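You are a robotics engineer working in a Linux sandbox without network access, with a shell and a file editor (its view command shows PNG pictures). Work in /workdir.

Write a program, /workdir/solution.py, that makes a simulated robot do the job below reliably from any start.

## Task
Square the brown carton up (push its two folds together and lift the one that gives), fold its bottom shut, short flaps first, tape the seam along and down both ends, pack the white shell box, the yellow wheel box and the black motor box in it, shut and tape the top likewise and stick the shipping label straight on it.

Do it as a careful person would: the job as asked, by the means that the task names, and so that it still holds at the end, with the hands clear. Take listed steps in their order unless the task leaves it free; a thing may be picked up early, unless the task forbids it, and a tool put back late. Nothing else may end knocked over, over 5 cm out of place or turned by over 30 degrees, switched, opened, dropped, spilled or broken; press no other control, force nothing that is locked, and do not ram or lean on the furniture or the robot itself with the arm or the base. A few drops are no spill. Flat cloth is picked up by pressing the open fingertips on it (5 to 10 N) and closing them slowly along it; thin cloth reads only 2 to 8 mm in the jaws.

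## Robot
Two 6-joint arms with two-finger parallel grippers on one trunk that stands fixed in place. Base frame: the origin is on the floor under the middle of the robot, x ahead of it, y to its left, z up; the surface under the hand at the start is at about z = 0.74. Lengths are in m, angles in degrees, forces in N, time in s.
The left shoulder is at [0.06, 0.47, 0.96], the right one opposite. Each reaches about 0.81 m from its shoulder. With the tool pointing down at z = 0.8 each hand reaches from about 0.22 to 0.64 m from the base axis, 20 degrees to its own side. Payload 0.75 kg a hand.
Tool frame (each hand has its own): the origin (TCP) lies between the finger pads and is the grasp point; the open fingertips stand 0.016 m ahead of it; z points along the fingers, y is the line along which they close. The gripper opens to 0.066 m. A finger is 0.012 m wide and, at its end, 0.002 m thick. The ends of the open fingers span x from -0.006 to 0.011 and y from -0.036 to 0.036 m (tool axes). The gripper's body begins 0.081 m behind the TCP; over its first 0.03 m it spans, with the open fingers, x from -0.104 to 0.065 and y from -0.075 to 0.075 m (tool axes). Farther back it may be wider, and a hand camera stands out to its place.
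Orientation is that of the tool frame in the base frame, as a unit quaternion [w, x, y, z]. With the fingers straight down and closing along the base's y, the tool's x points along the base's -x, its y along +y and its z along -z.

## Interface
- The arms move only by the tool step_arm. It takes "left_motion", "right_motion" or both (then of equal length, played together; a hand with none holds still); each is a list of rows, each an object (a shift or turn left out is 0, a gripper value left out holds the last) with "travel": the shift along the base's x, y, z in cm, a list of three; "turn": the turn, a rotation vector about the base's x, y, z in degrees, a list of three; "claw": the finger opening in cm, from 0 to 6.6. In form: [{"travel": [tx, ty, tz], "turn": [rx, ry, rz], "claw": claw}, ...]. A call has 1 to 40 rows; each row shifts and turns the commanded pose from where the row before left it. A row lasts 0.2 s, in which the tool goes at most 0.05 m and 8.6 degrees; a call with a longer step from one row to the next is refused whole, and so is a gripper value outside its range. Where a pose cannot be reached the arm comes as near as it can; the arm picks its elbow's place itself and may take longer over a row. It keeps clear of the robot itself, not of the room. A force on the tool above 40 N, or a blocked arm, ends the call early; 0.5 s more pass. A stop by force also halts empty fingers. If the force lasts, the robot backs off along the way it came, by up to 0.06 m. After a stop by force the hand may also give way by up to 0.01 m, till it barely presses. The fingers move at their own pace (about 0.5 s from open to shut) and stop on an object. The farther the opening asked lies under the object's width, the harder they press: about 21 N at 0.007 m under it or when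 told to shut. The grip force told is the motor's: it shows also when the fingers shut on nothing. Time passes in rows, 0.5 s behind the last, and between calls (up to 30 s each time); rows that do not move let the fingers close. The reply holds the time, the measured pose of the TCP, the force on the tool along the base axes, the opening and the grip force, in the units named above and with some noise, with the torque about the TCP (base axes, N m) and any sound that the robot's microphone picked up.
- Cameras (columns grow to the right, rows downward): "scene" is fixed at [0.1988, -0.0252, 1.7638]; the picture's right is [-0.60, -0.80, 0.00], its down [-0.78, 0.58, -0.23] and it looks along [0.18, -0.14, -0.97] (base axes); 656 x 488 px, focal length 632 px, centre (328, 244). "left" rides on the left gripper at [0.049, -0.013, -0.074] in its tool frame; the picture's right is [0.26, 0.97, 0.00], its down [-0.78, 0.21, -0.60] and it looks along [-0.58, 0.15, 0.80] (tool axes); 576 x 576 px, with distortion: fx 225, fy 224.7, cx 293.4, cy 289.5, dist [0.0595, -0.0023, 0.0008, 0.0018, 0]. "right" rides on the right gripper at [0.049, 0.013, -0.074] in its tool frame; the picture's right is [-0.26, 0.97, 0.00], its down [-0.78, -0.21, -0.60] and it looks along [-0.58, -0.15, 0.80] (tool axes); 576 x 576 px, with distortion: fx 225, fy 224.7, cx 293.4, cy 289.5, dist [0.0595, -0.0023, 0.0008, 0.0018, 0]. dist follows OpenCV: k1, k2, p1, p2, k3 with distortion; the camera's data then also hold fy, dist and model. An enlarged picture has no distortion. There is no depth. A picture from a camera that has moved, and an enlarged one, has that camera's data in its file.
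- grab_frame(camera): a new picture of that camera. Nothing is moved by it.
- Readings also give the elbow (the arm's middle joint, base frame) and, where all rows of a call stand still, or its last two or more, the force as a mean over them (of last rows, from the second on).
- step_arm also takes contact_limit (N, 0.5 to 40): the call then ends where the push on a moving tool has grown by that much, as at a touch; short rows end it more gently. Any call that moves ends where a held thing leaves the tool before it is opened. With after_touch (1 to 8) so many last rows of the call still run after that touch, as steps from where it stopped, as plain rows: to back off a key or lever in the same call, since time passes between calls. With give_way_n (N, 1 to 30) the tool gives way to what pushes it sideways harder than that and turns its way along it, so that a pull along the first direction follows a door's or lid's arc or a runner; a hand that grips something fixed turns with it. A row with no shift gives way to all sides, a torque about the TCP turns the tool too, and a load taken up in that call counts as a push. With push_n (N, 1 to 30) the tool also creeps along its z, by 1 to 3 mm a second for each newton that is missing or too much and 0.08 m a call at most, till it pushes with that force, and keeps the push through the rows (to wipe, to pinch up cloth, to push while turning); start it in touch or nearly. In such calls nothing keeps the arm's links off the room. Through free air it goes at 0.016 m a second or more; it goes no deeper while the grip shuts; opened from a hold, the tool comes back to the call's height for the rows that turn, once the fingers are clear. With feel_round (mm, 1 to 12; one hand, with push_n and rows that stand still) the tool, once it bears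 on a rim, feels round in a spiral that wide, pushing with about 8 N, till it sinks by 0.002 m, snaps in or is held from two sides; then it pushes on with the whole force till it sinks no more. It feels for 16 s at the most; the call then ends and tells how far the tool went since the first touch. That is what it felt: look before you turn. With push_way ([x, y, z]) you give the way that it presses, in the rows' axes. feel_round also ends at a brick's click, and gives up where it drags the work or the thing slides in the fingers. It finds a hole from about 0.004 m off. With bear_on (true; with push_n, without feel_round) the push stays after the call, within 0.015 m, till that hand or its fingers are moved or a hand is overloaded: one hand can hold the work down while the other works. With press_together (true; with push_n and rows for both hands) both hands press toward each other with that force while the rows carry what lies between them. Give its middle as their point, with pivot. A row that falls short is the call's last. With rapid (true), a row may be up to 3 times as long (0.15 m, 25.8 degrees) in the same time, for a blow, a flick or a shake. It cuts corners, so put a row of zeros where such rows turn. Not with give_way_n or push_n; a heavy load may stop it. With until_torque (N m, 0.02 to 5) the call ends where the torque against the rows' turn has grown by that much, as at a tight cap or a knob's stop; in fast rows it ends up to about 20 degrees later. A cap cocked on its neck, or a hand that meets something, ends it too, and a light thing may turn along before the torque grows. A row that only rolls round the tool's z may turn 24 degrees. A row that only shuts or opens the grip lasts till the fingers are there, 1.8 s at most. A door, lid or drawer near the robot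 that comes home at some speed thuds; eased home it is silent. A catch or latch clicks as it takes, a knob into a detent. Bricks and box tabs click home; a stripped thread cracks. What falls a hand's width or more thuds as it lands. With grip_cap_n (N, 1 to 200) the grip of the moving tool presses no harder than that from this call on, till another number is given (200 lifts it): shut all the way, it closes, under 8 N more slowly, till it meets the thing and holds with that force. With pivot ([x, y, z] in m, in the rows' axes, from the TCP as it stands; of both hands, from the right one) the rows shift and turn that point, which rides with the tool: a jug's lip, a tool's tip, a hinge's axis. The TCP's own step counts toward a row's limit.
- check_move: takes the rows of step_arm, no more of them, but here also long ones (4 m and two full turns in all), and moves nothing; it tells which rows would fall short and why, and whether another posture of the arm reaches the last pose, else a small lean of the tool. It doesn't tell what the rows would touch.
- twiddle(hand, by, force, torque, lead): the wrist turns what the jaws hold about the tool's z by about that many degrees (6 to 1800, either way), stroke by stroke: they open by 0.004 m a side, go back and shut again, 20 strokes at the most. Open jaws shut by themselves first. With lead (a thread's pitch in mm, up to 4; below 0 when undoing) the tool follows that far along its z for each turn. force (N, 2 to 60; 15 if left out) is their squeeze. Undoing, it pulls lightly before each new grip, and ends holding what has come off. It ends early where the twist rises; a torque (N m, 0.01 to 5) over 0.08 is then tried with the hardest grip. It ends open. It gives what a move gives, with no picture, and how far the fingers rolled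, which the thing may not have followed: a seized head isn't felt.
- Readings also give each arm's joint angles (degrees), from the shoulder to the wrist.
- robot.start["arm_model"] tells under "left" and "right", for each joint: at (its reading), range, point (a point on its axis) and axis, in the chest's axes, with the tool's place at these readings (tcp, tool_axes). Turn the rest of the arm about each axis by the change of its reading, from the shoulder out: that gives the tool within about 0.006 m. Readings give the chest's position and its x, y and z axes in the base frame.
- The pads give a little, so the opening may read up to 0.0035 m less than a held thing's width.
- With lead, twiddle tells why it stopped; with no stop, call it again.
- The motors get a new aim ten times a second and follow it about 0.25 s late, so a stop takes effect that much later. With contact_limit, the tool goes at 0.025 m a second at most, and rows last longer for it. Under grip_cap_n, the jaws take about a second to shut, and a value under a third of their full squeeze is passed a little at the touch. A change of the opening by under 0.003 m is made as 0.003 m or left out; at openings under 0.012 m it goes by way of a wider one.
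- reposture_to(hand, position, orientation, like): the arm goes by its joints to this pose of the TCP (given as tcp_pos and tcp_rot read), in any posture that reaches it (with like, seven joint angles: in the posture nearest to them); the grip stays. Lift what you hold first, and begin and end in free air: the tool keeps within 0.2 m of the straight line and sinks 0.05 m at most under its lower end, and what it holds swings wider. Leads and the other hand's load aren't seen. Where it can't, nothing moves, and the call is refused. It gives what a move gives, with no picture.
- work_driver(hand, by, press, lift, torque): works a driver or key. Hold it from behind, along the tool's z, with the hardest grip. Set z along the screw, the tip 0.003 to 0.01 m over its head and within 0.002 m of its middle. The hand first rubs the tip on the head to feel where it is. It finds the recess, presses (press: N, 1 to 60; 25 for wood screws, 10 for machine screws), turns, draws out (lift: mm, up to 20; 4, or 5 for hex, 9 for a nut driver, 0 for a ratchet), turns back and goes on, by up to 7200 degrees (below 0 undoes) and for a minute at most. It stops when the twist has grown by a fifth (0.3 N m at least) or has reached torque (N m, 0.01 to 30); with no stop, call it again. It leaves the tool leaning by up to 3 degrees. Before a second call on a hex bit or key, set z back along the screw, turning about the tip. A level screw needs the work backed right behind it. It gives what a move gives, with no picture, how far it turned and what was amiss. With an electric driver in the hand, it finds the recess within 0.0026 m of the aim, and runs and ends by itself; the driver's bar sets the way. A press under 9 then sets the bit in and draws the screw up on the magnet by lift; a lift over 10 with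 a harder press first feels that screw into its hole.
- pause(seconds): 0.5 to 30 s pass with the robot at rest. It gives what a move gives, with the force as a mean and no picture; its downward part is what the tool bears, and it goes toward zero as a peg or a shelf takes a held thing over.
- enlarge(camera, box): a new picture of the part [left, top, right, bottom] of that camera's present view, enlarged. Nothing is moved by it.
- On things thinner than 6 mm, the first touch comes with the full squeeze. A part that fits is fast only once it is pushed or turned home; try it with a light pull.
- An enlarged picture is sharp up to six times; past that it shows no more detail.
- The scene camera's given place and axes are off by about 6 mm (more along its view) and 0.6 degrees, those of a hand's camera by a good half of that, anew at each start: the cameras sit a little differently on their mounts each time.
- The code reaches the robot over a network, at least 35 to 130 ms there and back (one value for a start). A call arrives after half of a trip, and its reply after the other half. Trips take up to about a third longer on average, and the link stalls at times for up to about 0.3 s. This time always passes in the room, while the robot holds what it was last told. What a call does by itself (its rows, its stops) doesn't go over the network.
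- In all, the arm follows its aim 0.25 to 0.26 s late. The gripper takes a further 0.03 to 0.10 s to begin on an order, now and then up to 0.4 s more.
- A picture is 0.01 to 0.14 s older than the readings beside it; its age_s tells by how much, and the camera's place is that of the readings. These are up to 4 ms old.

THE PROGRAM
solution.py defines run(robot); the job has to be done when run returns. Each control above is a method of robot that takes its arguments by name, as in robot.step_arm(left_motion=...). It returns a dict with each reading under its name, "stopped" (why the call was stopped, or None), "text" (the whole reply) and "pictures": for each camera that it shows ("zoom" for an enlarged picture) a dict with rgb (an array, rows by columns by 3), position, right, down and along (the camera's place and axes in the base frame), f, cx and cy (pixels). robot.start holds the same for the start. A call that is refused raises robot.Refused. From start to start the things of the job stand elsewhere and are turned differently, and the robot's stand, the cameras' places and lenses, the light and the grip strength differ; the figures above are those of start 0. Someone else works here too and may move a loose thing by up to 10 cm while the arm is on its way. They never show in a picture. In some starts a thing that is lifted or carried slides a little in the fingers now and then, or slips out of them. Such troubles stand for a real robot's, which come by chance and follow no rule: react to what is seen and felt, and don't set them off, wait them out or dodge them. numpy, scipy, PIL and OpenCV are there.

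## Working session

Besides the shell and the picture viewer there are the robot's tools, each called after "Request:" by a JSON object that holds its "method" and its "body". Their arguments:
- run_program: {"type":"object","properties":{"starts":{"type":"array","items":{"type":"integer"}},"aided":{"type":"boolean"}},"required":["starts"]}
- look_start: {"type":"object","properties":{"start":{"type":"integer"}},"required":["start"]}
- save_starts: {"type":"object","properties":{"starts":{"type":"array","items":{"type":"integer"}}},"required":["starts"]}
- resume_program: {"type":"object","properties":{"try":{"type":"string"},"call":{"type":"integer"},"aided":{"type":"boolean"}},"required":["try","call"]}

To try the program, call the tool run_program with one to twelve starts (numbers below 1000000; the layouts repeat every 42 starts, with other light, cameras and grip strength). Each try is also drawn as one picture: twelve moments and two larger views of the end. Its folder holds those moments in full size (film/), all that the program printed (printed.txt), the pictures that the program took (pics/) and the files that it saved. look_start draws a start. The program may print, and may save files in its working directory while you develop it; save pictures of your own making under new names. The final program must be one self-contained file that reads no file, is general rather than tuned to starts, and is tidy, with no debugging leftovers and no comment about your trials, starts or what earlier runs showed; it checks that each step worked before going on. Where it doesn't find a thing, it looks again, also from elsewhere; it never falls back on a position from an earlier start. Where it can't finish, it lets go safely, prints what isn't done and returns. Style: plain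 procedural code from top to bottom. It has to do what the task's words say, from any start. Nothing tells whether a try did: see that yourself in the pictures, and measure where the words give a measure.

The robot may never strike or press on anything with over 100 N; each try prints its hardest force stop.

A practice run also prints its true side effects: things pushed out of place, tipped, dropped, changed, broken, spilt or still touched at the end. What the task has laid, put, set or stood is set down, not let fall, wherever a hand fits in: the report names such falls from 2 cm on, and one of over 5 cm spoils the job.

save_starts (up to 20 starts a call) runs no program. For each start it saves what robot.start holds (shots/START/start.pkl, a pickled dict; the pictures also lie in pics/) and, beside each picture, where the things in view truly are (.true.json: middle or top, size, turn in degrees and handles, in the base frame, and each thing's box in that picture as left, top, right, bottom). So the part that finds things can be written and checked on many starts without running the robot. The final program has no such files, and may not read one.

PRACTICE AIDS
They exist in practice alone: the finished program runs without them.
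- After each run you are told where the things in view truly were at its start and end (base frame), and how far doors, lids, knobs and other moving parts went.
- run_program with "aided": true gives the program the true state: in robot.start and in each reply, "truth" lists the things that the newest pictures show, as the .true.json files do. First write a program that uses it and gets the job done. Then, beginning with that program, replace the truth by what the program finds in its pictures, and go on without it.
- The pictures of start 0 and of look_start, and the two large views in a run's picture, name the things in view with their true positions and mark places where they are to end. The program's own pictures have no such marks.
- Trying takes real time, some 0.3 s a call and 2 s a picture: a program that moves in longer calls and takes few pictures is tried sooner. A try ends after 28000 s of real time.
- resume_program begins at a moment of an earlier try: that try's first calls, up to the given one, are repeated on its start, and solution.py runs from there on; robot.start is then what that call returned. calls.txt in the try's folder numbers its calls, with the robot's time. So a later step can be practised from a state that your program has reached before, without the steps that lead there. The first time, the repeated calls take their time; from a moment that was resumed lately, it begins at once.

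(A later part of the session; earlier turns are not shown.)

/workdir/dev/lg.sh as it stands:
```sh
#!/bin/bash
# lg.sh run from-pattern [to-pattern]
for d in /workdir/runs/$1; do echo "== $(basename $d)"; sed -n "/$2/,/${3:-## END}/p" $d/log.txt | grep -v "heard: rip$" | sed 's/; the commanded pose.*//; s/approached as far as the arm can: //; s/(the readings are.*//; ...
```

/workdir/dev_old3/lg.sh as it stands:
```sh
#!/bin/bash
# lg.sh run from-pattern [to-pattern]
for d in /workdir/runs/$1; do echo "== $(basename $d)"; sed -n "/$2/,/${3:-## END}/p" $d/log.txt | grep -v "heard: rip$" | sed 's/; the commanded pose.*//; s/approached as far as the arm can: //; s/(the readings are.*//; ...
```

```bash
cd /workdir; cat dev/core.py dev/plan.py
```

```text
import itertools
import math
import re
import numpy as np
import cv2
from scipy import fft
from scipy.spatial.transform import Rotation

HANDS = ("left", "right")
UP = np.array([0.0, 0.0, 1.0])
S = {}  # the robot, its last readings and the poses that it was last told


class Trouble(Exception):
    """A step of the job can't be done."""


def need(result, why):
    if not result:
        raise Trouble(why)
    return result


def unit(v):
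    v = np.asarray(v, float)
    return v / np.linalg.norm(v)


def rot(axis, degrees):
    return Rotation.from_rotvec(unit(axis) * math.radians(degrees)).as_matrix()


def rotvec(R):
    return np.degrees(Rotation.from_matrix(R).as_rotvec())


def from_rotvec(v):
    return Rotation.from_rotvec(np.radians(v)).as_matrix()


def tool_axes(z, y):
    """Tool orientation with the fingers along z, closing along y as nearly as may be."""
    z = unit(z)
    y = unit(np.asarray(y, float) - z * np.dot(y, z))
    return np.column_stack([np.cross(y, z), y, z])


def heading(degrees):
    return np.array([math.cos(math.radians(degrees)), math.sin(math.radians(degrees)), 0.0])


def bearing(v):
    return math.degrees(math.atan2(v[1], v[0]))


def slant(toward, tilt, roll=0.0):
    """Tool orientation that points down, tilted toward a bearing; unrolled, the fingers close level."""
    return rot(UP, toward) @ rot([0, 1, 0], 180 - tilt) @ rot(UP, roll)


DOWN = tool_axes([0, 0, -1], [0, 1, 0])


def note(reply):
    if "left_tcp_pos" in reply:
        S["last"] = reply
    S["heard"].update(re.findall(r"\w+", "".join(re.findall(r"heard:.*", reply.get("text", "")))))
    if "truth" in reply:
        S["truth"] = reply["truth"]
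    return reply


def read_pose(hand):
    w, x, y, z = S["last"][hand + "_tcp_rot"]
    return np.array(S["last"][hand + "_tcp_pos"]), Rotation.from_quat([x, y, z, w]).as_matrix()


def pose(hand):
    """The true pose of a tool: the reading, corrected for the errors of the joints' zeros."""
    (p, R), (q, Q) = arm_pose(hand, joints(hand)), arm_pose(hand, joints(hand) + S["errors"][hand][6:])
    position, axes = read_pose(hand)
    return q + Q @ R.T @ (position - p), Q @ R.T @ axes


def force(hand):
    return np.array(S["last"][hand + "_ft_force"])


def opening(hand):
    return S["last"][hand + "_opening"]


def joints(hand):
    return np.delete(S["last"][hand + "_joint angles"], 2)


def begin(robot):
    S.clear()
    S["robot"], S["heard"] = robot, set()
    note(robot.start)
    S["errors"] = {"left": np.zeros(12), "right": np.zeros(12), "scene": np.zeros(6)}
    S["aim"] = {h: pose(h) for h in HANDS}
    S["told"] = {h: read_pose(h) for h in HANDS}
    S["rub"] = {h: np.zeros(6) for h in HANDS}
    S["trim"] = {h: np.zeros(3) for h in HANDS}
    S["bent"] = {h: None for h in HANDS}
    S["gripping"] = {h: False for h in HANDS}


def between(start, end, share):
    return start[0] + (end[0] - start[0]) * share, from_rotvec(rotvec(end[1] @ start[1].T) * share) @ start[1]


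def flipped(hand):
    """Whether the wrist is bent upward."""
    return joints(hand)[4] < 0


def command_for(hand, p, R, flip=None):
    """The pose to ask for, so that the arm gets to the wanted one in spite of its friction and sag."""
    p = within_reach(hand, p + S["trim"][hand], R, 0.598)
    q = solve_arm(hand, p, R, flipped(hand) if flip is None else flip)
    if q is None:
        return p, R
    if S["bent"][hand] is not None:
        step = (q - S["bent"][hand] + 180) % 360 - 180
        S["rub"][hand] = np.clip(S["rub"][hand] + step / 0.1, -1, 1)
    S["bent"][hand] = q
    upper, fore = math.cos(math.radians(90 - UPPER_BEND - q[1])), math.cos(math.radians(90 - q[1] - q[2]))
    ahead = R[:, 2] @ heading(q[0] if hand == "right" else -q[0])
    sag = np.array([0, 1.2 * upper + 0.85 * fore + 0.2 * ahead, 0.35 * fore, 0, 0.1 * ahead, 0])
    return arm_pose(hand, q - S["errors"][hand][6:] + FRICTION * S["rub"][hand] - sag)


def follow(ways, speed=0.16, spin=36.0, claw=None, **options):
    """Leads the hands through lists of poses (with an opening, if it is to change); tells why it ended early."""
    hands = list(ways)
    told = {h: [S["told"][h]] for h in hands}
    widths = {h: {0: claw[h]} if h in (claw or {}) else {} for h in hands}
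    at, arrivals = {h: S["aim"][h] for h in hands}, [0]
    for places in zip(*ways.values()):
        ends = {h: (np.asarray(place[0], float), place[1]) for h, place in zip(hands, places)}
        for h, place in zip(hands, places):
            widths[h].update({arrivals[-1]: place[2]} if len(place) > 2 else {})
        n = max(steps(at[h], ends[h], 0.2 * speed, 0.2 * spin) for h in hands)
        for i in range(1, n + 1):
            goal = {h: command_for(h, *between(at[h], ends[h], i / n)) for h in hands}
            parts = max(steps(told[h][-1], goal[h], 0.049, 8.5) for h in hands)
            for h in hands:
                told[h] += [between(told[h][-1], goal[h], j / parts) for j in range(1, parts + 1)]
        at = ends
        arrivals.append(len(told[hands[0]]) - 1)
    rows = {h: [{"travel": [float(v) for v in (q - p) * 100], "turn": [float(v) for v in rotvec(Q @ R.T)]}
                for (p, R), (q, Q) in zip(told[h], told[h][1:])] for h in hands}
    for h in hands:
        for k, width in widths[h].items():
            rows[h][k]["claw"] = float(width) * 100
            S["gripping"][h] = False
    for first in range(0, arrivals[-1], 40):
        reply = note(S["robot"].step_arm(**{h + "_motion": rows[h][first:first + 40] for h in hands}, **options))
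        if reply["stopped"] or "out of reach" in reply["text"]:
            idle = {h: S["aim"][h] for h in HANDS if h not in hands and reply["stopped"]}
            for h in [*hands, *idle]:
                S["aim"][h], S["told"][h] = pose(h), read_pose(h)
            brushed = re.search(r"row (\d+) .(\w+) hand.*left the tool", reply["text"])
            if brushed and not S["gripping"][brushed[2]]:  # a flap that passes between open fingers counts as held and lost
                left = max(1, sum(arrival >= first + int(brushed[1]) for arrival in arrivals[1:]))
                return follow({h: ways[h][-left:] if h in ways else left * [idle[h]] for h in HANDS}, speed, spin, **options)
            untrim(*hands)
            if idle and not options:  # a stop also takes the push off the hand that holds the work
                follow({h: [place] for h, place in idle.items()}, contact_limit=30)
            return reply["stopped"] or "out of reach"
    for h in hands:
        S["aim"][h], S["told"][h] = at[h], told[h][-1]
    return None


def steps(start, end, length, angle):
    return max(1, math.ceil(np.linalg.norm(end[0] - start[0]) / length - 1e-6),
               math.ceil(np.linalg.norm(rotvec(end[1] @ start[1].T)) / angle - 1e-6))


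def go(hand, p=None, R=None, claw=None, **options):
    p = S["aim"][hand][0] if p is None else p
    R = S["aim"][hand][1] if R is None else R
    return follow({hand: [(p, R)]}, claw=None if claw is None else {hand: claw}, **options)


def shift(hand, by, **options):
    return go(hand, S["aim"][hand][0] + np.asarray(by, float), **options)


def grip(hand, width, **options):
    S["gripping"][hand] = width == 0
    note(S["robot"].step_arm(**{hand + "_motion": [{"claw": width * 100}, {}, {}, {}]}, **options))
    return opening(hand)


def raw_view(camera, box=None):
    """A new picture, or an enlarged part of one, with the camera's place as it is told."""
    if box is None:
        pic = note(S["robot"].grab_frame(camera=camera))["pictures"][camera]
    else:
        pic = note(S["robot"].enlarge(camera=camera, box=[int(v) for v in box]))["pictures"]["zoom"]
    pic = {key: np.array(value) if isinstance(value, list) else value for key, value in pic.items()}
    return {"camera": camera, "pic": pic, "joints": None if camera == "scene" else joints(camera)}


def corrected(view):
    position, turn = camera_error(view, S["errors"])
    return {**view["pic"], "position": position, **{k: turn @ view["pic"][k] for k in ("right", "down", "along")}}


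def picture(camera, box=None):
    return corrected(raw_view(camera, box))


def project(pic, points):
    d = np.asarray(points, float) - pic["position"]
    depth = np.maximum(d @ pic["along"], 1e-3)
    x, y = d @ pic["right"] / depth, d @ pic["down"] / depth
    if "dist" in pic:
        k1, k2, p1, p2, k3 = pic["dist"]
        r2 = np.minimum(x * x + y * y, 8.0)
        s = 1 + r2 * (k1 + r2 * (k2 + r2 * k3))
        x, y = (x * s + 2 * p1 * x * y + p2 * (r2 + 2 * x * x), y * s + p1 * (r2 + 2 * y * y) + 2 * p2 * x * y)
    return np.stack([pic["cx"] + pic["f"] * x, pic["cy"] + pic.get("fy", pic["f"]) * y], -1)


def rays(pic, pixels):
    pixels = np.asarray(pixels, float)
    u = (pixels[..., 0] - pic["cx"]) / pic["f"]
    v = (pixels[..., 1] - pic["cy"]) / pic.get("fy", pic["f"])
    x, y = u, v
    if "dist" in pic:
        k1, k2, p1, p2, k3 = pic["dist"]
        for _ in range(12):
            r2 = x * x + y * y
            s = 1 + r2 * (k1 + r2 * (k2 + r2 * k3))
            x, y = ((u - 2 * p1 * x * y - p2 * (r2 + 2 * x * x)) / s, (v - p1 * (r2 + 2 * y * y) - 2 * p2 * x * y) / s)
    return x[..., None] * pic["right"] + y[..., None] * pic["down"] + pic["along"]


def on_level(pic, pixels, z):
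    d = rays(pic, pixels)
    return pic["position"] + d * ((z - pic["position"][2]) / d[..., 2])[..., None]


def miss(hand):
    """How far the hand stands from where it is wanted."""
    return pose(hand)[0] - S["aim"][hand][0]


def settle(*hands, tolerance=0.0015, tries=2):
    """In free air: trims the commands till the hands really stand where they are wanted."""
    for _ in range(tries):
        off = [h for h in hands if np.linalg.norm(miss(h)) > tolerance]
        for h in off:
            S["trim"][h] = np.clip(S["trim"][h] - 0.9 * miss(h), -0.025, 0.025)
        if not off or follow({h: [S["aim"][h]] for h in off}):
            return


def reach(hand, p, R=None, **options):
    stopped = go(hand, p, R, **options)
    if not stopped:
        settle(hand)
    return stopped


def claws(**widths):
    rows = {h + "_motion": [{"claw": w * 100}, {}, {}] for h, w in widths.items()}
    note(S["robot"].step_arm(**rows))


def swing_way(hand, start, end, parts=8):
    """A straight way between two poses on which the wrist turns the way round that its joints allow."""
    q0, q1 = [solve_arm(hand, within_reach(hand, p, R, 0.6), R) for p, R in (start, end)]
    way = [(start[0] + (end[0] - start[0]) * s, arm_pose(hand, q0 + (q1 - q0) * s)[1]) for s in np.arange(1, parts) / parts]
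    return [(within_reach(hand, p, R), R) for p, R in way] + [end]


def swing(goals, **options):
    """Takes the hands through free air to these poses."""
    claw = {h: goal[2] for h, goal in goals.items() if len(goal) > 2}
    stopped = follow({h: swing_way(h, S["aim"][h], goal[:2]) for h, goal in goals.items()}, claw=claw, **options)
    if not stopped:
        settle(*goals)
    return stopped


def lead(ways, gain=0.8, **options):
    """Like follow, against a load: after each pose the commands are trimmed by what the hands fell short."""
    for places in zip(*ways.values()):
        stopped = follow({h: [place] for h, place in zip(ways, places)}, **options)
        if stopped:
            return stopped
        for h in ways:
            S["trim"][h] = np.clip(S["trim"][h] - gain * miss(h), -0.035, 0.035)
    return None


def untrim(*hands):
    for h in hands:
        S["trim"][h] = np.zeros(3)


def reposture(hand, p, R, flip=False):
    """Moves an arm by its joints, also to the other side of the wrist's dead centre."""
    untrim(hand)
    told = command_for(hand, np.asarray(p, float), R, flip)
    x, y, z, w = Rotation.from_matrix(told[1]).as_quat()
    like = np.insert(solve_arm(hand, *told, flip), 2, 0.0)
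    reply = note(S["robot"].reposture_to(hand=hand, position=[float(v) for v in told[0]],
                                         orientation=[float(v) for v in (w, x, y, z)], like=[float(v) for v in like]))
    S["aim"][hand], S["told"][hand] = (np.asarray(p, float), R), told
    return reply["stopped"]


def pause(seconds):
    note(S["robot"].pause(seconds=seconds))


PLATFORM = {"centre": np.array([-0.02, 0.0, 0.803]), "axes": np.eye(3), "size": np.array([0.4, 1.2, 0.06])}
TABLE = 0.74
REST = {"left": (np.array([0.3, 0.42, 1.1]), slant(0, 10)), "right": (np.array([0.3, -0.42, 1.1]), slant(0, 10))}


def sin(degrees):
    return math.sin(math.radians(degrees))


def cos(degrees):
    return math.cos(math.radians(degrees))


def across(v):
    return np.cross(UP, v)


def level(point, z):
    return np.array([point[0], point[1], z])


def solid(centre, axes, size):
    return {"centre": np.asarray(centre, float), "axes": axes, "size": np.asarray(size, float)}


def block(xs, ys, zs):
    return np.array([[x, y, z] for z in zs for y in ys for x in xs])


def hand_bodies(width):
    """The gripper's parts, each as eight corners in the tool's axes."""
    bodies = [block((-0.018, 0.018), (-0.077, 0.077), (-0.097, -0.072)),
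              block((0.046, 0.072), (-0.026, 0.026), (-0.088, -0.064)),
              block((-0.105, -0.03), (-0.023, 0.023), (-0.15, -0.102)),
              block((-0.035, 0.03), (-0.04, 0.04), (-0.24, -0.097))]
    for side in (1, -1):
        tip, knuckle, root = [block((-half, half), (side * width / 2, side * (width / 2 + thick)), [z]) for half, thick, z
                              in ((0.007, 0.002, 0.016), (0.027, 0.024, -0.044), (0.027, 0.024, -0.072))]
        bodies += [np.vstack([tip, knuckle]), np.vstack([knuckle, root])]
    return bodies


def filled(corners, n=5):
    """Points all through a body of eight corners."""
    ends = np.stack([np.linspace(1, 0, n), np.linspace(0, 1, n)], 1)
    return np.einsum("ia,jb,kc,abcx->ijkx", ends, ends, ends, corners.reshape(2, 2, 2, 3)).reshape(-1, 3)


def distance_to(thing, points):
    outside = np.abs((points - thing["centre"]) @ thing["axes"]) - thing["size"] / 2
    return np.linalg.norm(np.maximum(outside, 0), axis=-1) + np.minimum(outside.max(-1), 0)


def room(place, things, table=True):
    """The least gap between a hand, at a pose and opening, and these things."""
    p, R, width = place
    points = p + np.vstack([filled(body) for body in hand_bodies(width)]) @ R.T
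    return min(points[:, 2].min() - TABLE if table else 1, *(distance_to(thing, points).min() for thing in [PLATFORM, *things]))


def ease(hand, p, R):
    """How well an arm can take a pose: 1 with room to spare, under 0 not at all."""
    q = solve_arm(hand, p, R)
    if q is None:
        return -1.0
    span = np.linalg.norm(p - HAND_LENGTH * R[:, 2] - SHOULDER[hand])
    return min(1.0, (0.595 - span) / 0.04, (min((q - RANGES[:, 0]).min(), (RANGES[:, 1] - q).min()) - 5) / 15,
               (q[4] - 12) / 15)


def others(*names):
    return [thing for name, thing in S["things"].items() if name not in names]


def travel(goals, height=1.0):
    """Takes the hands up, over whatever stands on the table, and down to these poses."""
    def above(hand, p, R, *_):
        return within_reach(hand, level(p, max(p[2], height)), R), R

    rises = {hand: above(hand, *S["aim"][hand]) for hand in goals}
    untrim(*goals)
    claw = {hand: goal[2] for hand, goal in goals.items() if len(goal) > 2}
    ways = {hand: [rises[hand]] + swing_way(hand, rises[hand], above(hand, *goal)) + [goal[:2]] for hand, goal in goals.items()}
    stopped = follow(ways, claw=claw, speed=0.22, spin=42)
    if not stopped:
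        settle(*goals)
    return stopped


def rest(*hands):
    away = {hand: REST[hand] for hand in hands if np.linalg.norm(S["aim"][hand][0] - REST[hand][0]) > 0.01}
    if away:
        travel(away)
```

```bash
cd /workdir; sed -n 1,90p runs/122_start24/side.txt | cut -c1-170
```

```text
   feeder [532 105 818] 4 q0.53 err [-1 0 3] 0.2 
   gun [399 -578 773] 7 q0.40 err [1 0 4] -0.2 
   white [446 -14 776] 11 q0.47 err [0 1 2] -0.1 
   yellow [362 71 756] -0 q0.43 err [0 0 1] -0.4 
   black [439 147 759] 8 q0.47 err [0 1 1] 0.7 
   lie [501 -270 749] -71.8 th2 [0 -1 -1 0] q[14 46] err [-1 0 2] 0.6 -0 [- -1 -1 0]
## MARK bearings call 37 t=60.0
   white [446 -15 775] 11 q0.64 err [0 0 1] -0.1 moved [0 0 -1]
   white [-85 -1 865] 90 q0.66 err [-4 -1 -2] -0.3 moved [-2 -1 -2]
   yellow [361 71 756] -0 q0.60 err [-1 0 1] -0.2 moved [-1 0 0]
   yellow [5 44 849] -90 q0.63 err [-2 2 1] -0.3 moved [-1 -1 1]
   black [439 147 758] 8 q0.55 err [0 1 0] 0.8 moved [0 0 -1]
   black [5 -64 850] -90 q0.47 err [-3 1 -1] -0.1 moved [-1 1 -1]
## MARK clear call 81 t=166.3
   lie [501 -271 748] -71.7 th3 [0 -1 -1 0] q[38] err [-1 -1 1] 0.0 1 [0 -1 -1 0]
   goal [ 0.335 -0.165  0.74 ] -91 1.0
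   lie [331 -168 746] -83.7 th2 [0 0 -1 0] q[37] err [0 -1 0] 0.3 0 [- 0 -1 -1]
   lie [334 -161 748] -89.6 th1 [0 0 0 -1] q[40] err [-1 -1 2] 0.3 -1 [- 0 0 -1]
## MARK placed call 117 t=230.3
   lie [334 -86 818] -89.7 th90 [0 0 0 0] q[46 40 11 16] err [-2 1 0] -0.0 0 [0 0 0 0]
## MARK square call 135 t=277.3
   std [380 -156 869] -45.5 th79 [0 -2 -1 -8] q[37] err [-3 -1 3] 0.0 -0 [0 -2 -1 0]
## MARK stand call 153 t=315.4
   std [376 -154 868] -46.3 th91 [55 59 -1 -7] q[39] err [-3 0 2] -0.2 0 [-2 1 -1 0]
## MARK creased call 164 t=330.9
   std [374 -154 868] -41.6 th87 [88 96 56 28] q[40 31] err [-1 0 2] 0.2 -1 [0 -7 1 0]
   std [370 -140 868] -35.7 th91 [89 89 31 91] q[42] err [-2 1 3] 0.1 0 [-1 -1 0 0]
   std [368 -145 868] -35.4 th91 [90 90 91 89] q[44 37] err [0 1 2] 0.3 -0 [0 0 1 -1]
## MARK shut call 219 t=402.2
   gun [399 -578 770] 7 q0.62 err [1 0 1] 0.3 moved [0 -1 -2]
## MARK gun call 232 t=433.8
     seen [169 -45 7] true [167 -42 11]
46
145,-45,0   236 est [148 6 -37] o21.9 M [-29] 
     seen [148 5 -37] true [149 8 -32]
137,-45,0   238 est [134 0 -68] o21.9 M [-6] 
     seen [134 -1 -68] true [134 2 -63]
  !! call 240 stopped in row 1 (right hand): the arm was blocked; the commanded pose is now the measured one
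131,-45,0   241 est [127 -4 -68] o21.9 M [-19] 
125,-48,2   242 est [124 5 -34] o21.9 M [-33] 
125,-50,3   243 est [123 5 -33] o21.9 M [-49] 
125,-51,4   244 est [121 5 -32] o21.9 M [-40] 
125,-52,5   245 est [117 5 -31] o22.1 M [-44] 
125,-54,6   246 est [117 5 -31] o22.1 M [-63] 
125,-56,7   247 est [112 4 -30] o22.7 M [-64] rip
130,-45,0   248 est [134 4 -25] o22.4 M [-21] 
     seen [146 0 -40] true [144 7 -35]
131,-10,0   250 est [133 5 10] o22.4 M [-29] 
125,-13,2   251 est [122 5 2] o22.4 M [-19] 
125,-14,3   252 est [119 6 3] o22.4 M [-20] 
125,-16,4   253 est [116 8 6] o22.4 M [-22] 
125,-18,5   254 est [110 7 9] o22.4 M [-4] 
125,-19,6   255 est [106 6 10] o22.4 M [-1] 
125,-20,7   256 est [104 7 10] o22.4 M [-15] 
125,-22,8   257 est [100 6 10] o22.4 M [-24] 
125,-24,9   258 est [98 6 10] o22.4 M [-25] 
130,-10,0   259 est [134 6 10] o22.4 M [-12] 
128,18,0    260 est [133 7 30] o22.4 M [-14] 
95,20,0     261 est [100 7 35] o22.1 M [21] 
     seen [98 10 34] true [95 15 37]
  !! call 263 heard: snap, rip
87,14,11    263 est [104 -8 9] o21.9 M [23] rip snap
     seen [89 -8 11] true [84 -5 14]
Taping broken off: the strip has torn.
  !! call 265 heard: snap
49,100,0    265 est [56 -113 116] o21.9 M [16] snap
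   whole False
   gun [403 -580 771] 8 q0.60 err [1 -1 2] -0.0 moved [4 -2 0]
   std [364 -141 869] -36.5 th91 [89 90 87 90] q[32 27 25] err [-1 1 3] 0.1 -0 [0 1 9 12]
   std [365 -142 868] -36.4 th91 [90 90 90 90] q[40 36] err [-1 1 2] 0.1 -0 [0 0 1 0]
## MARK shut call 315 t=550.2
   gun [403 -580 770] 8 q0.62 err [1 -1 1] -0.0 moved [0 0 0]
     seen [242 -334 24] true [249 -323 28]
## MARK gun call 330 t=583.8
     seen [173 -43 6] true [169 -42 12]
50
145,-45,0   335 est [150 6 -24] o21.9 M [-30] 
     seen [150 6 -23] true [151 7 -18]
137,-45,0   337 est [137 1 -65] o21.9 M [-3] 
     seen [137 1 -67] true [137 2 -60]
131,-45,0   339 est [129 -1 -58] o21.9 M [-34] 
  !! call 340 stopped in row 2 (right hand): the force on the tool passed its limit at 40 N (the readings are from after the stop); the commanded pose is now the measured
125,-48,2   341 est [125 -4 -71] o21.9 M [-26] 
125,-50,3   342 est [123 6 -32] o21.9 M [-41] 
125,-51,4   343 est [122 5 -31] o21.9 M [-57] rip
130,-45,0   344 est [132 6 -21] o21.9 M [-21] 
     seen [135 6 -23] true [135 7 -17]
131,-10,0   346 est [134 3 7] o21.9 M [-29] 
125,-13,2   347 est [123 3 2] o21.9 M [-14] 
125,-14,3   348 est [121 4 3] o21.9 M [-23] 
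```

```bash
cd /workdir; for r in 122_start32 122_start0 122_start16; do bash dev/lg.sh "$r" "MARK stand" | grep -v "^   gun \[" | grep -v "^   std" | cut -c1-150 | head -70; done
```

```text
== 122_start32
## MARK stand call 143 t=284.8
## MARK creased call 155 t=300.4
## MARK shut call 212 t=371.4
## MARK gun call 227 t=402.4
50
-78
## MARK down call 283 t=462.2
  !! call 286 heard: snap
   whole True
   tape [71 78 80 84 85 0 85] False
## MARK shut call 339 t=549.9
## MARK gun call 354 t=581.0
50
-78
## MARK down call 416 t=646.8
  !! call 417 heard: snap
   GUN NOT SEEN q0.14
   whole True
   tape [72 77 80 85 86 0 0] False
## MARK shut call 473 t=734.4
## MARK gun call 485 t=762.9
50
-78
## MARK down call 539 t=819.6
  !! call 542 heard: snap
   whole True
   tape [71 75 79 84 84 0 0] False
## MARK shut call 595 t=906.4
## MARK gun call 608 t=935.8
50
-78
## MARK down call 665 t=996.7
  !! call 668 heard: snap
   whole True
   tape [72 76 80 85 85 0 0] False
TROUBLE in seal the carton doesn't stay shut
## END call 697
== 122_start0
## MARK stand call 153 t=303.3
## MARK creased call 165 t=319.3
## MARK shut call 220 t=388.2
## MARK gun call 235 t=421.2
50
-78
## MARK down call 287 t=477.5
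  !! call 290 heard: snap
   whole True
   tape [73 61 34 19 14 84 81] True
## MARK seal call 311 t=528.6
   lie [388 -114 815] -43.9 th92 [0 1 0 1] q[42] err [6 5 -3] 0.6 -0 [0 -1 -2 -]
## MARK laid call 325 t=563.8
## MARK turn call 345 t=595.7
   black [6 -66 845] -90 q0.40 err [5 0 -6] 0.8 moved [0 1 -5]
   black [428 -165 764] -44 q0.48 err [6 6 -1] 0.1 moved [-1 2 -7]
   yellow [3 42 847] -90 q0.56 err [3 1 -1] 0.7 moved [0 -1 -3]
   yellow [359 -93 761] 137 q0.61 err [4 5 -1] 0.4 moved [-1 2 -5]
   white [-82 -1 866] -90 q0.65 err [5 0 -1] 0.8 moved [0 0 -3]
   white [350 -169 780] -44 q0.64 err [6 5 -1] 0.7 moved [-2 -4 -5]
## MARK pack call 430 t=748.8
## MARK creased call 442 t=765.0
  !! call 451 stopped in row 2 (left hand): the arm was blocked (hand on something outside)
   NOT FOUND [364 -145 791] -43.2 th92 [56 56 0 -4] q[15 13 21 22] err [-26 71 -1] -8.8 2 [-1 0 0 -2]
   NOT FOUND [364 -145 791] -43.2 th92 [56 56 0 -4] q[9 11 20 21] err [-26 71 -1] -8.8 2 [-1 0 0 -2]
   NOT FOUND [364 -145 791] -43.2 th92 [56 56 0 -4] q[15 11] err [-38 59 -1] -7.6 2 [-2 -17 0 -9]
   NOT FOUND [364 -145 791] -43.2 th92 [56 56 0 -4] q[15 15] err [-38 59 -1] -7.8 2 [-2 -17 0 -10]
  !! call 496 stopped in row 1 (left hand): the force on the tool passed its limit at 40 N 
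## MARK shut call 505 t=855.9
## MARK gun call 519 t=890.0
34
  !! call 549 stopped in row 11 (left hand): the held thing left the tool
-68
## MARK down call 577 t=952.1
   whole True
   tape [0 0 0 0 0 24 1] False
## MARK creased call 621 t=1026.8
## MARK shut call 677 t=1098.3
## MARK gun call 692 t=1130.9
50
  !! call 723 heard: snap, rip
Taping broken off: the strip has torn.
  !! call 726 heard: snap
   whole False
## MARK shut call 774 t=1242.6
## MARK gun call 787 t=1273.8
50
  !! call 816 heard: snap, rip
Taping broken off: the strip has torn.
  !! call 818 heard: snap
   whole False
## MARK shut call 871 t=1386.4
  !! call 880 stopped in row 10 (right hand): the held thing left the tool
  !! call 890 stopped in row 4 (right hand): the force on the tool passed its limit at 49 N 
  !! call 900 stopped in row 4 (right hand): the force on the tool passed its limit at 50 N 
SEARCH gun
TROUBLE in seal2 the carton doesn't stay shut
## END call 926
== 122_start16
## MARK stand call 135 t=285.1
## MARK creased call 147 t=301.3
## MARK shut call 200 t=368.9
## MARK gun call 212 t=399.5
50
-78
## MARK down call 264 t=457.3
  !! call 267 heard: snap
   whole True
   tape [70 69 53 41 21 89 80] True
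## MARK seal call 288 t=509.9
  !! call 296 stopped in row 28 (right hand): the force on the tool passed its limit at 40 N 
   lie [418 -108 814] -43.3 th91 [-1 0 0 1] q[40] err [3 -3 -5] 0.2 -0 [-1 0 -2 0]
## MARK laid call 302 t=545.0
## MARK turn call 323 t=578.1
   black [4 -72 848] -90 q0.32 err [2 -2 -3] 0.1 moved [-1 -2 -6]
   black [428 -166 762] -45 q0.42 err [4 -4 -3] -0.6 moved [0 0 -8]
   yellow [6 43 848] -90 q0.48 err [3 -3 0] 0.1 moved [0 -3 -3]
   yellow [360 -91 761] -48 q0.39 err [3 -5 -1] -0.2 moved [2 3 -6]
   white [-83 4 866] 90 q0.59 err [2 -1 -1] -0.4 moved [0 1 -1]
   white [349 -164 781] -45 q0.55 err [2 -1 0] 0.3 moved [-1 0 -4]
## MARK pack call 412 t=734.8
## MARK creased call 424 t=750.7
## MARK shut call 480 t=823.6
## MARK gun call 493 t=854.8
50
  !! call 521 heard: snap
Taping broken off: the strip has torn.
   whole False
## MARK shut call 575 t=965.6
## MARK gun call 588 t=996.8
50
  !! call 617 heard: snap
Taping broken off: the strip has torn.
   whole False
## MARK shut call 672 t=1110.3
## MARK gun call 685 t=1142.0
50
  !! call 713 heard: snap, rip
Taping broken off: the strip has torn.
  !! call 715 heard: snap
   whole False
  !! call 720 stopped in row 32 (right hand): the held thing left the tool
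  !! call 724 stopped in row 17 (right hand): the force on the tool passed its limit at 43 N 
## MARK shut call 765 t=1254.8
  !! call 770 stopped in row 4 (right hand): the force on the tool passed its limit at 53 N 
  !! call 782 stopped in row 4 (right hand): the force on the tool passed its limit at 50 N 
  !! call 794 stopped in row 4 (right hand): the force on the tool passed its limit at 50 N 
SEARCH gun
TROUBLE in seal2 the carton doesn't stay shut
## END call 819
```

```bash
cd /workdir; sed -n 90,175p runs/122_start24/side.txt | grep -v "^   std\|^   gun" | cut -c1-110
```

```text
125,-14,3   348 est [121 4 3] o21.9 M [-23] 
125,-16,4   349 est [117 4 6] o21.9 M [-19] 
125,-18,5   350 est [114 4 7] o21.9 M [-13] 
125,-19,6   351 est [112 4 8] o21.9 M [-20] 
125,-20,7   352 est [111 4 9] o21.9 M [-11] 
125,-22,8   353 est [106 4 10] o21.9 M [-3] 
125,-24,9   354 est [103 5 11] o21.9 M [-15] 
130,-10,0   355 est [133 4 11] o21.9 M [-24] 
128,18,0    356 est [130 7 31] o21.9 M [-19] 
95,20,0     357 est [101 8 38] o21.9 M [20] 
     seen [99 9 38] true [95 10 42]
87,14,11    359 est [102 -7 11] o21.9 M [18] rip
     seen [100 -6 11] true [95 -6 15]
66,14,12    361 est [73 -7 12] o21.9 M [15] rip
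     seen [74 -7 12] true [69 -7 14]
45,14,12    363 est [51 -1 12] o21.9 M [24] 
     seen [51 -1 12] true [49 -2 15]
5,14,11     367 est [12 -2 13] o21.9 M [20] 
     seen [12 -3 12] true [10 -5 16]
  !! call 369 heard: snap
-40,14,11   369 est [-33 -1 12] o21.9 M [15] snap
     seen [-33 0 12] true [-35 -1 15]
Taping broken off: the strip has torn.
-18,100,0   371 est [-13 -113 119] o21.9 M [1] snap
   whole False
## MARK shut call 423 t=711.3
     seen [239 -344 32] true [237 -333 35]
## MARK gun call 439 t=745.4
     seen [174 -43 6] true [170 -42 11]
50
145,-45,0   444 est [149 5 -23] o21.9 M [-32] 
     seen [149 5 -22] true [150 6 -17]
137,-45,0   446 est [139 0 -59] o21.9 M [-8] 
     seen [138 0 -60] true [139 0 -55]
131,-45,0   448 est [128 0 -65] o21.9 M [-18] 
  !! call 449 stopped in row 2 (right hand): the arm was blocked; the commanded pose is now the measured one
125,-48,2   450 est [125 -3 -78] o21.9 M [-24] 
125,-50,3   451 est [121 3 -33] o21.9 M [-63] 
125,-51,4   452 est [120 3 -32] o21.9 M [-48] 
125,-52,5   453 est [119 5 -29] o21.9 M [-49] 
125,-54,6   454 est [117 5 -28] o22.1 M [-61] rip
130,-45,0   455 est [132 6 -19] o22.1 M [-25] 
     seen [138 4 -28] true [138 6 -22]
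131,-10,0   457 est [133 4 9] o22.1 M [-32] 
125,-13,2   458 est [122 5 7] o22.1 M [-14] 
125,-14,3   459 est [120 5 7] o22.1 M [-20] 
125,-16,4   460 est [117 5 8] o22.1 M [-24] 
125,-18,5   461 est [114 5 8] o22.1 M [-19] 
125,-19,6   462 est [111 5 9] o22.1 M [-16] 
125,-20,7   463 est [109 5 10] o22.1 M [-24] 
125,-22,8   464 est [106 4 10] o22.1 M [-24] 
125,-24,9   465 est [104 5 11] o22.1 M [-15] 
130,-10,0   466 est [133 5 14] o22.1 M [-24] 
128,18,0    467 est [131 11 34] o22.1 M [-17] 
95,20,0     468 est [99 7 39] o21.9 M [17] 
     seen [98 10 38] true [94 12 42]
87,14,11    470 est [102 -7 11] o21.9 M [22] rip
     seen [99 -7 12] true [94 -5 15]
66,14,12    472 est [75 -8 13] o21.9 M [19] 
     seen [74 -8 12] true [69 -5 15]
45,14,12    474 est [52 -3 12] o21.9 M [20] rip
     seen [50 -4 12] true [50 -2 15]
5,14,11     478 est [11 0 12] o21.9 M [19] 
     seen [11 0 12] true [11 0 15]
-40,14,11   480 est [-32 1 14] o21.9 M [17] 
     seen [-33 2 14] true [-31 1 17]
  !! call 482 heard: snap
-80,14,11   482 est [-72 1 16] o21.9 M [15] snap
     seen [-72 0 18] true [-70 -1 21]
Taping broken off: the strip has torn.
-40,100,0   485 est [-36 -113 120] o21.9 M [2] snap
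   whole False
## MARK shut call 534 t=872.1
     seen [247 -328 30] true [249 -321 34]
## MARK gun call 550 t=905.5
     seen [169 -45 6] true [167 -43 10]
50
145,-45,0   555 est [150 8 -20] o21.9 M [-27] 
```

```bash
cd /workdir; awk '/MARK gun call 227/,/MARK shut call 339/' runs/122_start32/side.txt | cut -c1-110; cat dev/find.py | sed -n '/def tape_seen/,$p'
```

```text
## MARK gun call 227 t=402.4
     seen [170 -48 9] true [166 -49 15]
50
145,-45,0   231 est [146 1 -42] o21.8 M [-33] 
     seen [146 0 -42] true [147 0 -36]
137,-45,0   233 est [136 0 -52] o21.8 M [-14] 
     seen [136 0 -51] true [136 1 -44]
131,-45,0   235 est [131 1 -46] o21.8 M [-19] 
125,-48,2   236 est [124 1 -46] o21.8 M [-33] 
125,-50,3   237 est [124 1 -46] o21.8 M [-44] 
125,-51,4   238 est [123 1 -45] o21.8 M [-42] 
125,-52,5   239 est [121 0 -45] o22.1 M [-46] rip
130,-45,0   240 est [133 2 -37] o22.0 M [-22] 
     seen [136 0 -43] true [136 1 -35]
131,-10,0   242 est [132 -2 -11] o22.0 M [-31] 
125,-13,2   243 est [125 0 -11] o22.0 M [-30] 
125,-14,3   244 est [124 0 -10] o22.0 M [-35] 
125,-16,4   245 est [122 0 -10] o22.1 M [-44] rip
130,-10,0   246 est [131 1 -1] o22.1 M [-30] 
128,18,0    247 est [132 5 17] o22.1 M [-7] 
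95,20,0     248 est [99 2 17] o21.7 M [13] 
     seen [93 5 12] true [87 6 18]
87,14,11    250 est [101 -12 9] o21.7 M [21] rip
     seen [99 -12 10] true [94 -11 14]
66,14,12    252 est [75 -2 10] o21.7 M [7] rip
     seen [74 -6 10] true [69 -7 14]
45,14,12    254 est [55 3 10] o21.7 M [2] rip
     seen [53 3 10] true [46 1 14]
5,14,11     258 est [15 -1 10] o21.7 M [4] rip
     seen [14 -1 10] true [10 -4 14]
-40,14,11   260 est [-30 1 9] o21.7 M [2] rip
     seen [-32 -1 10] true [-38 -3 14]
-80,14,11   262 est [-69 4 11] o21.7 M [-2] rip
     seen [-68 3 10] true [-74 1 14]
-120,12,8   265 est [-125 -2 -1] o21.7 M [23] rip
-78
-130,-4,0   266 est [-126 5 0] o21.7 M [44] 
     seen [-128 5 -3] true [-132 1 -5]
-128,-4,0   268 est [-125 3 1] o21.7 M [48] 
     seen [-125 3 1] true [-129 1 -2]
-128,-4,0   270 est [-124 0 -3] o21.7 M [39] 
-125,-8,4   271 est [-120 4 -6] o21.8 M [47] rip
-125,-12,5  272 est [-119 3 -10] o22.1 M [44] 
-125,-15,5  273 est [-119 3 -14] o22.1 M [44] 
-125,-18,5  274 est [-118 3 -17] o22.3 M [48] 
-125,-22,5  275 est [-118 3 -21] o22.3 M [48] 
-125,-26,5  276 est [-117 3 -25] o22.3 M [46] 
-125,-29,5  277 est [-118 2 -28] o22.3 M [44] 
-125,-32,5  278 est [-117 2 -30] o22.3 M [40] 
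-125,-36,6  279 est [-118 3 -36] o22.3 M [46] 
-125,-40,7  280 est [-116 2 -39] o22.7 M [56] 
-125,-43,7  281 est [-115 2 -42] o22.7 M [47] 
-125,-46,7  282 est [-115 2 -45] o22.7 M [48] 
-125,-50,7  283 est [-114 2 -48] o22.8 M [42] 
## MARK down call 283 t=462.2
-180,-30,0  284 est [-179 3 -31] o23.0 M [6] 
     seen [-195 6 -35] true [-199 3 -33]
  !! call 286 heard: snap
-115,100,0  286 est [-115 -118 101] o22.5 M [7] snap
   whole True
   gun [400 -420 768] 11 q0.46 err [-10 17 -1] -7.8 moved [4 7 0]
   std [371 -143 866] -38.4 th93 [91 90 90 89] q[38] err [0 -2 0] -0.2 0 [1 0 0 -1]
   tape [71 78 80 84 85 0 85] False
   std [371 -143 866] -38.4 th93 [90 90 90 90] q[38 28 24] err [0 -2 0] -0.3 0 [0 0 0 0]
   std [371 -139 865] -38.4 th93 [90 90 90 89] q[48 46] err [-1 1 -1] -0.4 0 [0 0 0 -1]
## MARK shut call 339 t=549.9
def tape_seen(pics):
    """Whether a more orange band runs along the seam and down both ends."""
    (rim, seam), bodies = standing(), wired(carton_boards(S["carton"]))[1]
    spots = [(x, 0.005) for x in (-0.09, -0.045, 0, 0.045, 0.09)] + [(-0.116, -0.03), (0.116, -0.03)]
    contrast = np.zeros(len(spots))
    for (k, (x, height)), pic in itertools.product(enumerate(spots), pics):
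        points = rim + x * seam + height * UP + np.outer([-0.05, -0.009, 0.009, 0.05], across(seam))
        pixels = np.float32(project(pic, points))[None]
        if cv2.remap(pic["mask"], pixels, None, cv2.INTER_NEAREST).all() and not hidden(pic["position"], points, bodies).any():
            colours = np.log(cv2.remap(cv2.blur(pic["rgb"], (3, 3)), pixels, None, cv2.INTER_LINEAR)[0] + 10.0)
            orange = colours[:, 0] - colours[:, 2]
            contrast[k] = max(contrast[k], orange[1:3].min() - orange[[0, 3]].mean())
    S["contrast"] = contrast
    return contrast.min() > 0.08


def see_gun():
    """Measures how the gun sits in the right hand; tells whether it was seen there."""
    (p, R), (handle, axes) = pose("right"), S["gun"]

    def seated(x):
        turned = from_rotvec(x[3:]) @ axes
        return handle + x[:3] + 0.05 * (axes - turned)[:, 0], turned

    def shape(x):
        return gun_shape(p + R @ seated(x)[0], R @ seated(x)[1])

    pic = sight("right")
    for wider in (1, 2, 3):
        x, quality = refit(shape, np.zeros(6), [pic], wider * np.array([0.004, 0.0015, 0.004, 2, 3, 3]))
        if quality > SURE:
            S["gun"] = seated(x)
            return True
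    return False
```

```bash
cd /workdir; awk '/MARK gun call 493/,/MARK shut call 575/' runs/122_start16/side.txt | cut -c1-110;  awk '/MARK gun call 588/,/MARK shut call 672/' runs/122_start16/side.txt | cut -c1-110
```

```text
## MARK gun call 493 t=854.8
     seen [172 -47 7] true [168 -46 13]
50
145,-45,0   497 est [149 -1 -26] o21.7 M [-35] 
     seen [148 -1 -27] true [147 1 -20]
137,-45,0   499 est [141 0 -41] o21.7 M [-19] 
     seen [141 0 -41] true [141 3 -33]
131,-45,0   501 est [134 -1 -48] o21.7 M [-12] 
125,-48,2   502 est [125 -2 -51] o21.7 M [-44] rip
130,-45,0   503 est [132 0 -43] o21.7 M [-26] 
     seen [132 0 -43] true [132 2 -35]
131,-10,0   505 est [131 -1 -17] o21.7 M [-33] 
125,-13,2   506 est [125 -1 -18] o21.7 M [-46] rip
130,-10,0   507 est [131 -1 -9] o21.7 M [-28] 
128,18,0    508 est [128 -1 30] o21.7 M [-4] 
95,20,0     509 est [96 -1 33] o21.7 M [22] 
     seen [97 0 33] true [92 -2 36]
87,14,11    511 est [97 -10 10] o21.7 M [29] rip
     seen [97 -9 10] true [91 -11 13]
66,14,12    513 est [70 -10 11] o21.7 M [20] 
     seen [70 -11 11] true [63 -9 14]
45,14,12    515 est [48 -4 12] o21.7 M [22] 
     seen [49 -5 12] true [47 -5 14]
5,14,11     519 est [8 2 13] o21.7 M [15] 
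     seen [8 2 13] true [9 1 15]
  !! call 521 heard: snap
-40,14,11   521 est [-34 -1 12] o21.7 M [18] snap
     seen [-34 -2 11] true [-35 -5 14]
Taping broken off: the strip has torn.
-19,100,0   523 est [-16 -120 116] o21.7 M [4] snap
   whole False
   gun [354 -638 764] 8 q0.57 err [2 -4 -5] 0.3 moved [-2 0 1]
   std [366 -154 789] -42.1 th91 [90 91 92 90] q[36 26 24] err [3 -3 -3] -0.3 0 [0 1 2 0]
   std [371 -158 790] -41.0 th91 [90 90 90 89] q[39 33] err [4 -4 -2] -0.3 -0 [0 0 0 -2]
## MARK shut call 575 t=965.6
## MARK gun call 588 t=996.8
     seen [171 -48 8] true [167 -49 13]
50
145,-45,0   592 est [147 -1 -26] o21.7 M [-35] 
     seen [147 -1 -27] true [146 -2 -18]
137,-45,0   594 est [140 0 -41] o21.7 M [-16] 
     seen [139 -1 -41] true [139 0 -33]
131,-45,0   596 est [133 1 -47] o21.7 M [-15] 
125,-48,2   597 est [124 0 -52] o22.0 M [-45] 
125,-50,3   598 est [124 0 -52] o21.7 M [-50] rip
130,-45,0   599 est [132 1 -42] o21.7 M [-25] 
     seen [133 1 -42] true [132 4 -33]
131,-10,0   601 est [130 -2 -18] o21.7 M [-29] 
125,-13,2   602 est [126 -1 -18] o21.7 M [-41] rip
130,-10,0   603 est [132 1 -9] o21.7 M [-31] 
128,18,0    604 est [128 1 30] o21.7 M [-9] 
95,20,0     605 est [97 1 34] o21.7 M [23] 
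     seen [96 1 34] true [89 1 39]
87,14,11    607 est [98 -9 10] o21.7 M [19] rip
     seen [98 -9 10] true [91 -10 14]
66,14,12    609 est [70 -10 11] o21.7 M [18] rip
     seen [70 -10 11] true [62 -11 14]
45,14,12    611 est [48 -4 12] o21.7 M [16] 
     seen [47 -4 12] true [48 -5 15]
5,14,11     615 est [9 1 12] o21.7 M [15] 
     seen [9 0 12] true [9 0 15]
  !! call 617 heard: snap
-40,14,11   617 est [-36 0 11] o21.7 M [18] snap
     seen [-36 0 11] true [-35 -4 14]
Taping broken off: the strip has torn.
-20,100,0   619 est [-18 -119 117] o21.7 M [1] snap
   whole False
   gun [351 -636 764] 8 q0.57 err [3 -4 -5] 0.2 moved [-4 2 0]
   std [367 -153 789] -41.8 th92 [90 90 91 90] q[37 25 21] err [3 -3 -3] -0.1 0 [0 0 1 0]
   std [371 -156 789] -41.5 th91 [90 90 90 89] q[40 34] err [4 -4 -3] -0.3 -0 [0 0 0 -1]
## MARK shut call 672 t=1110.3
```

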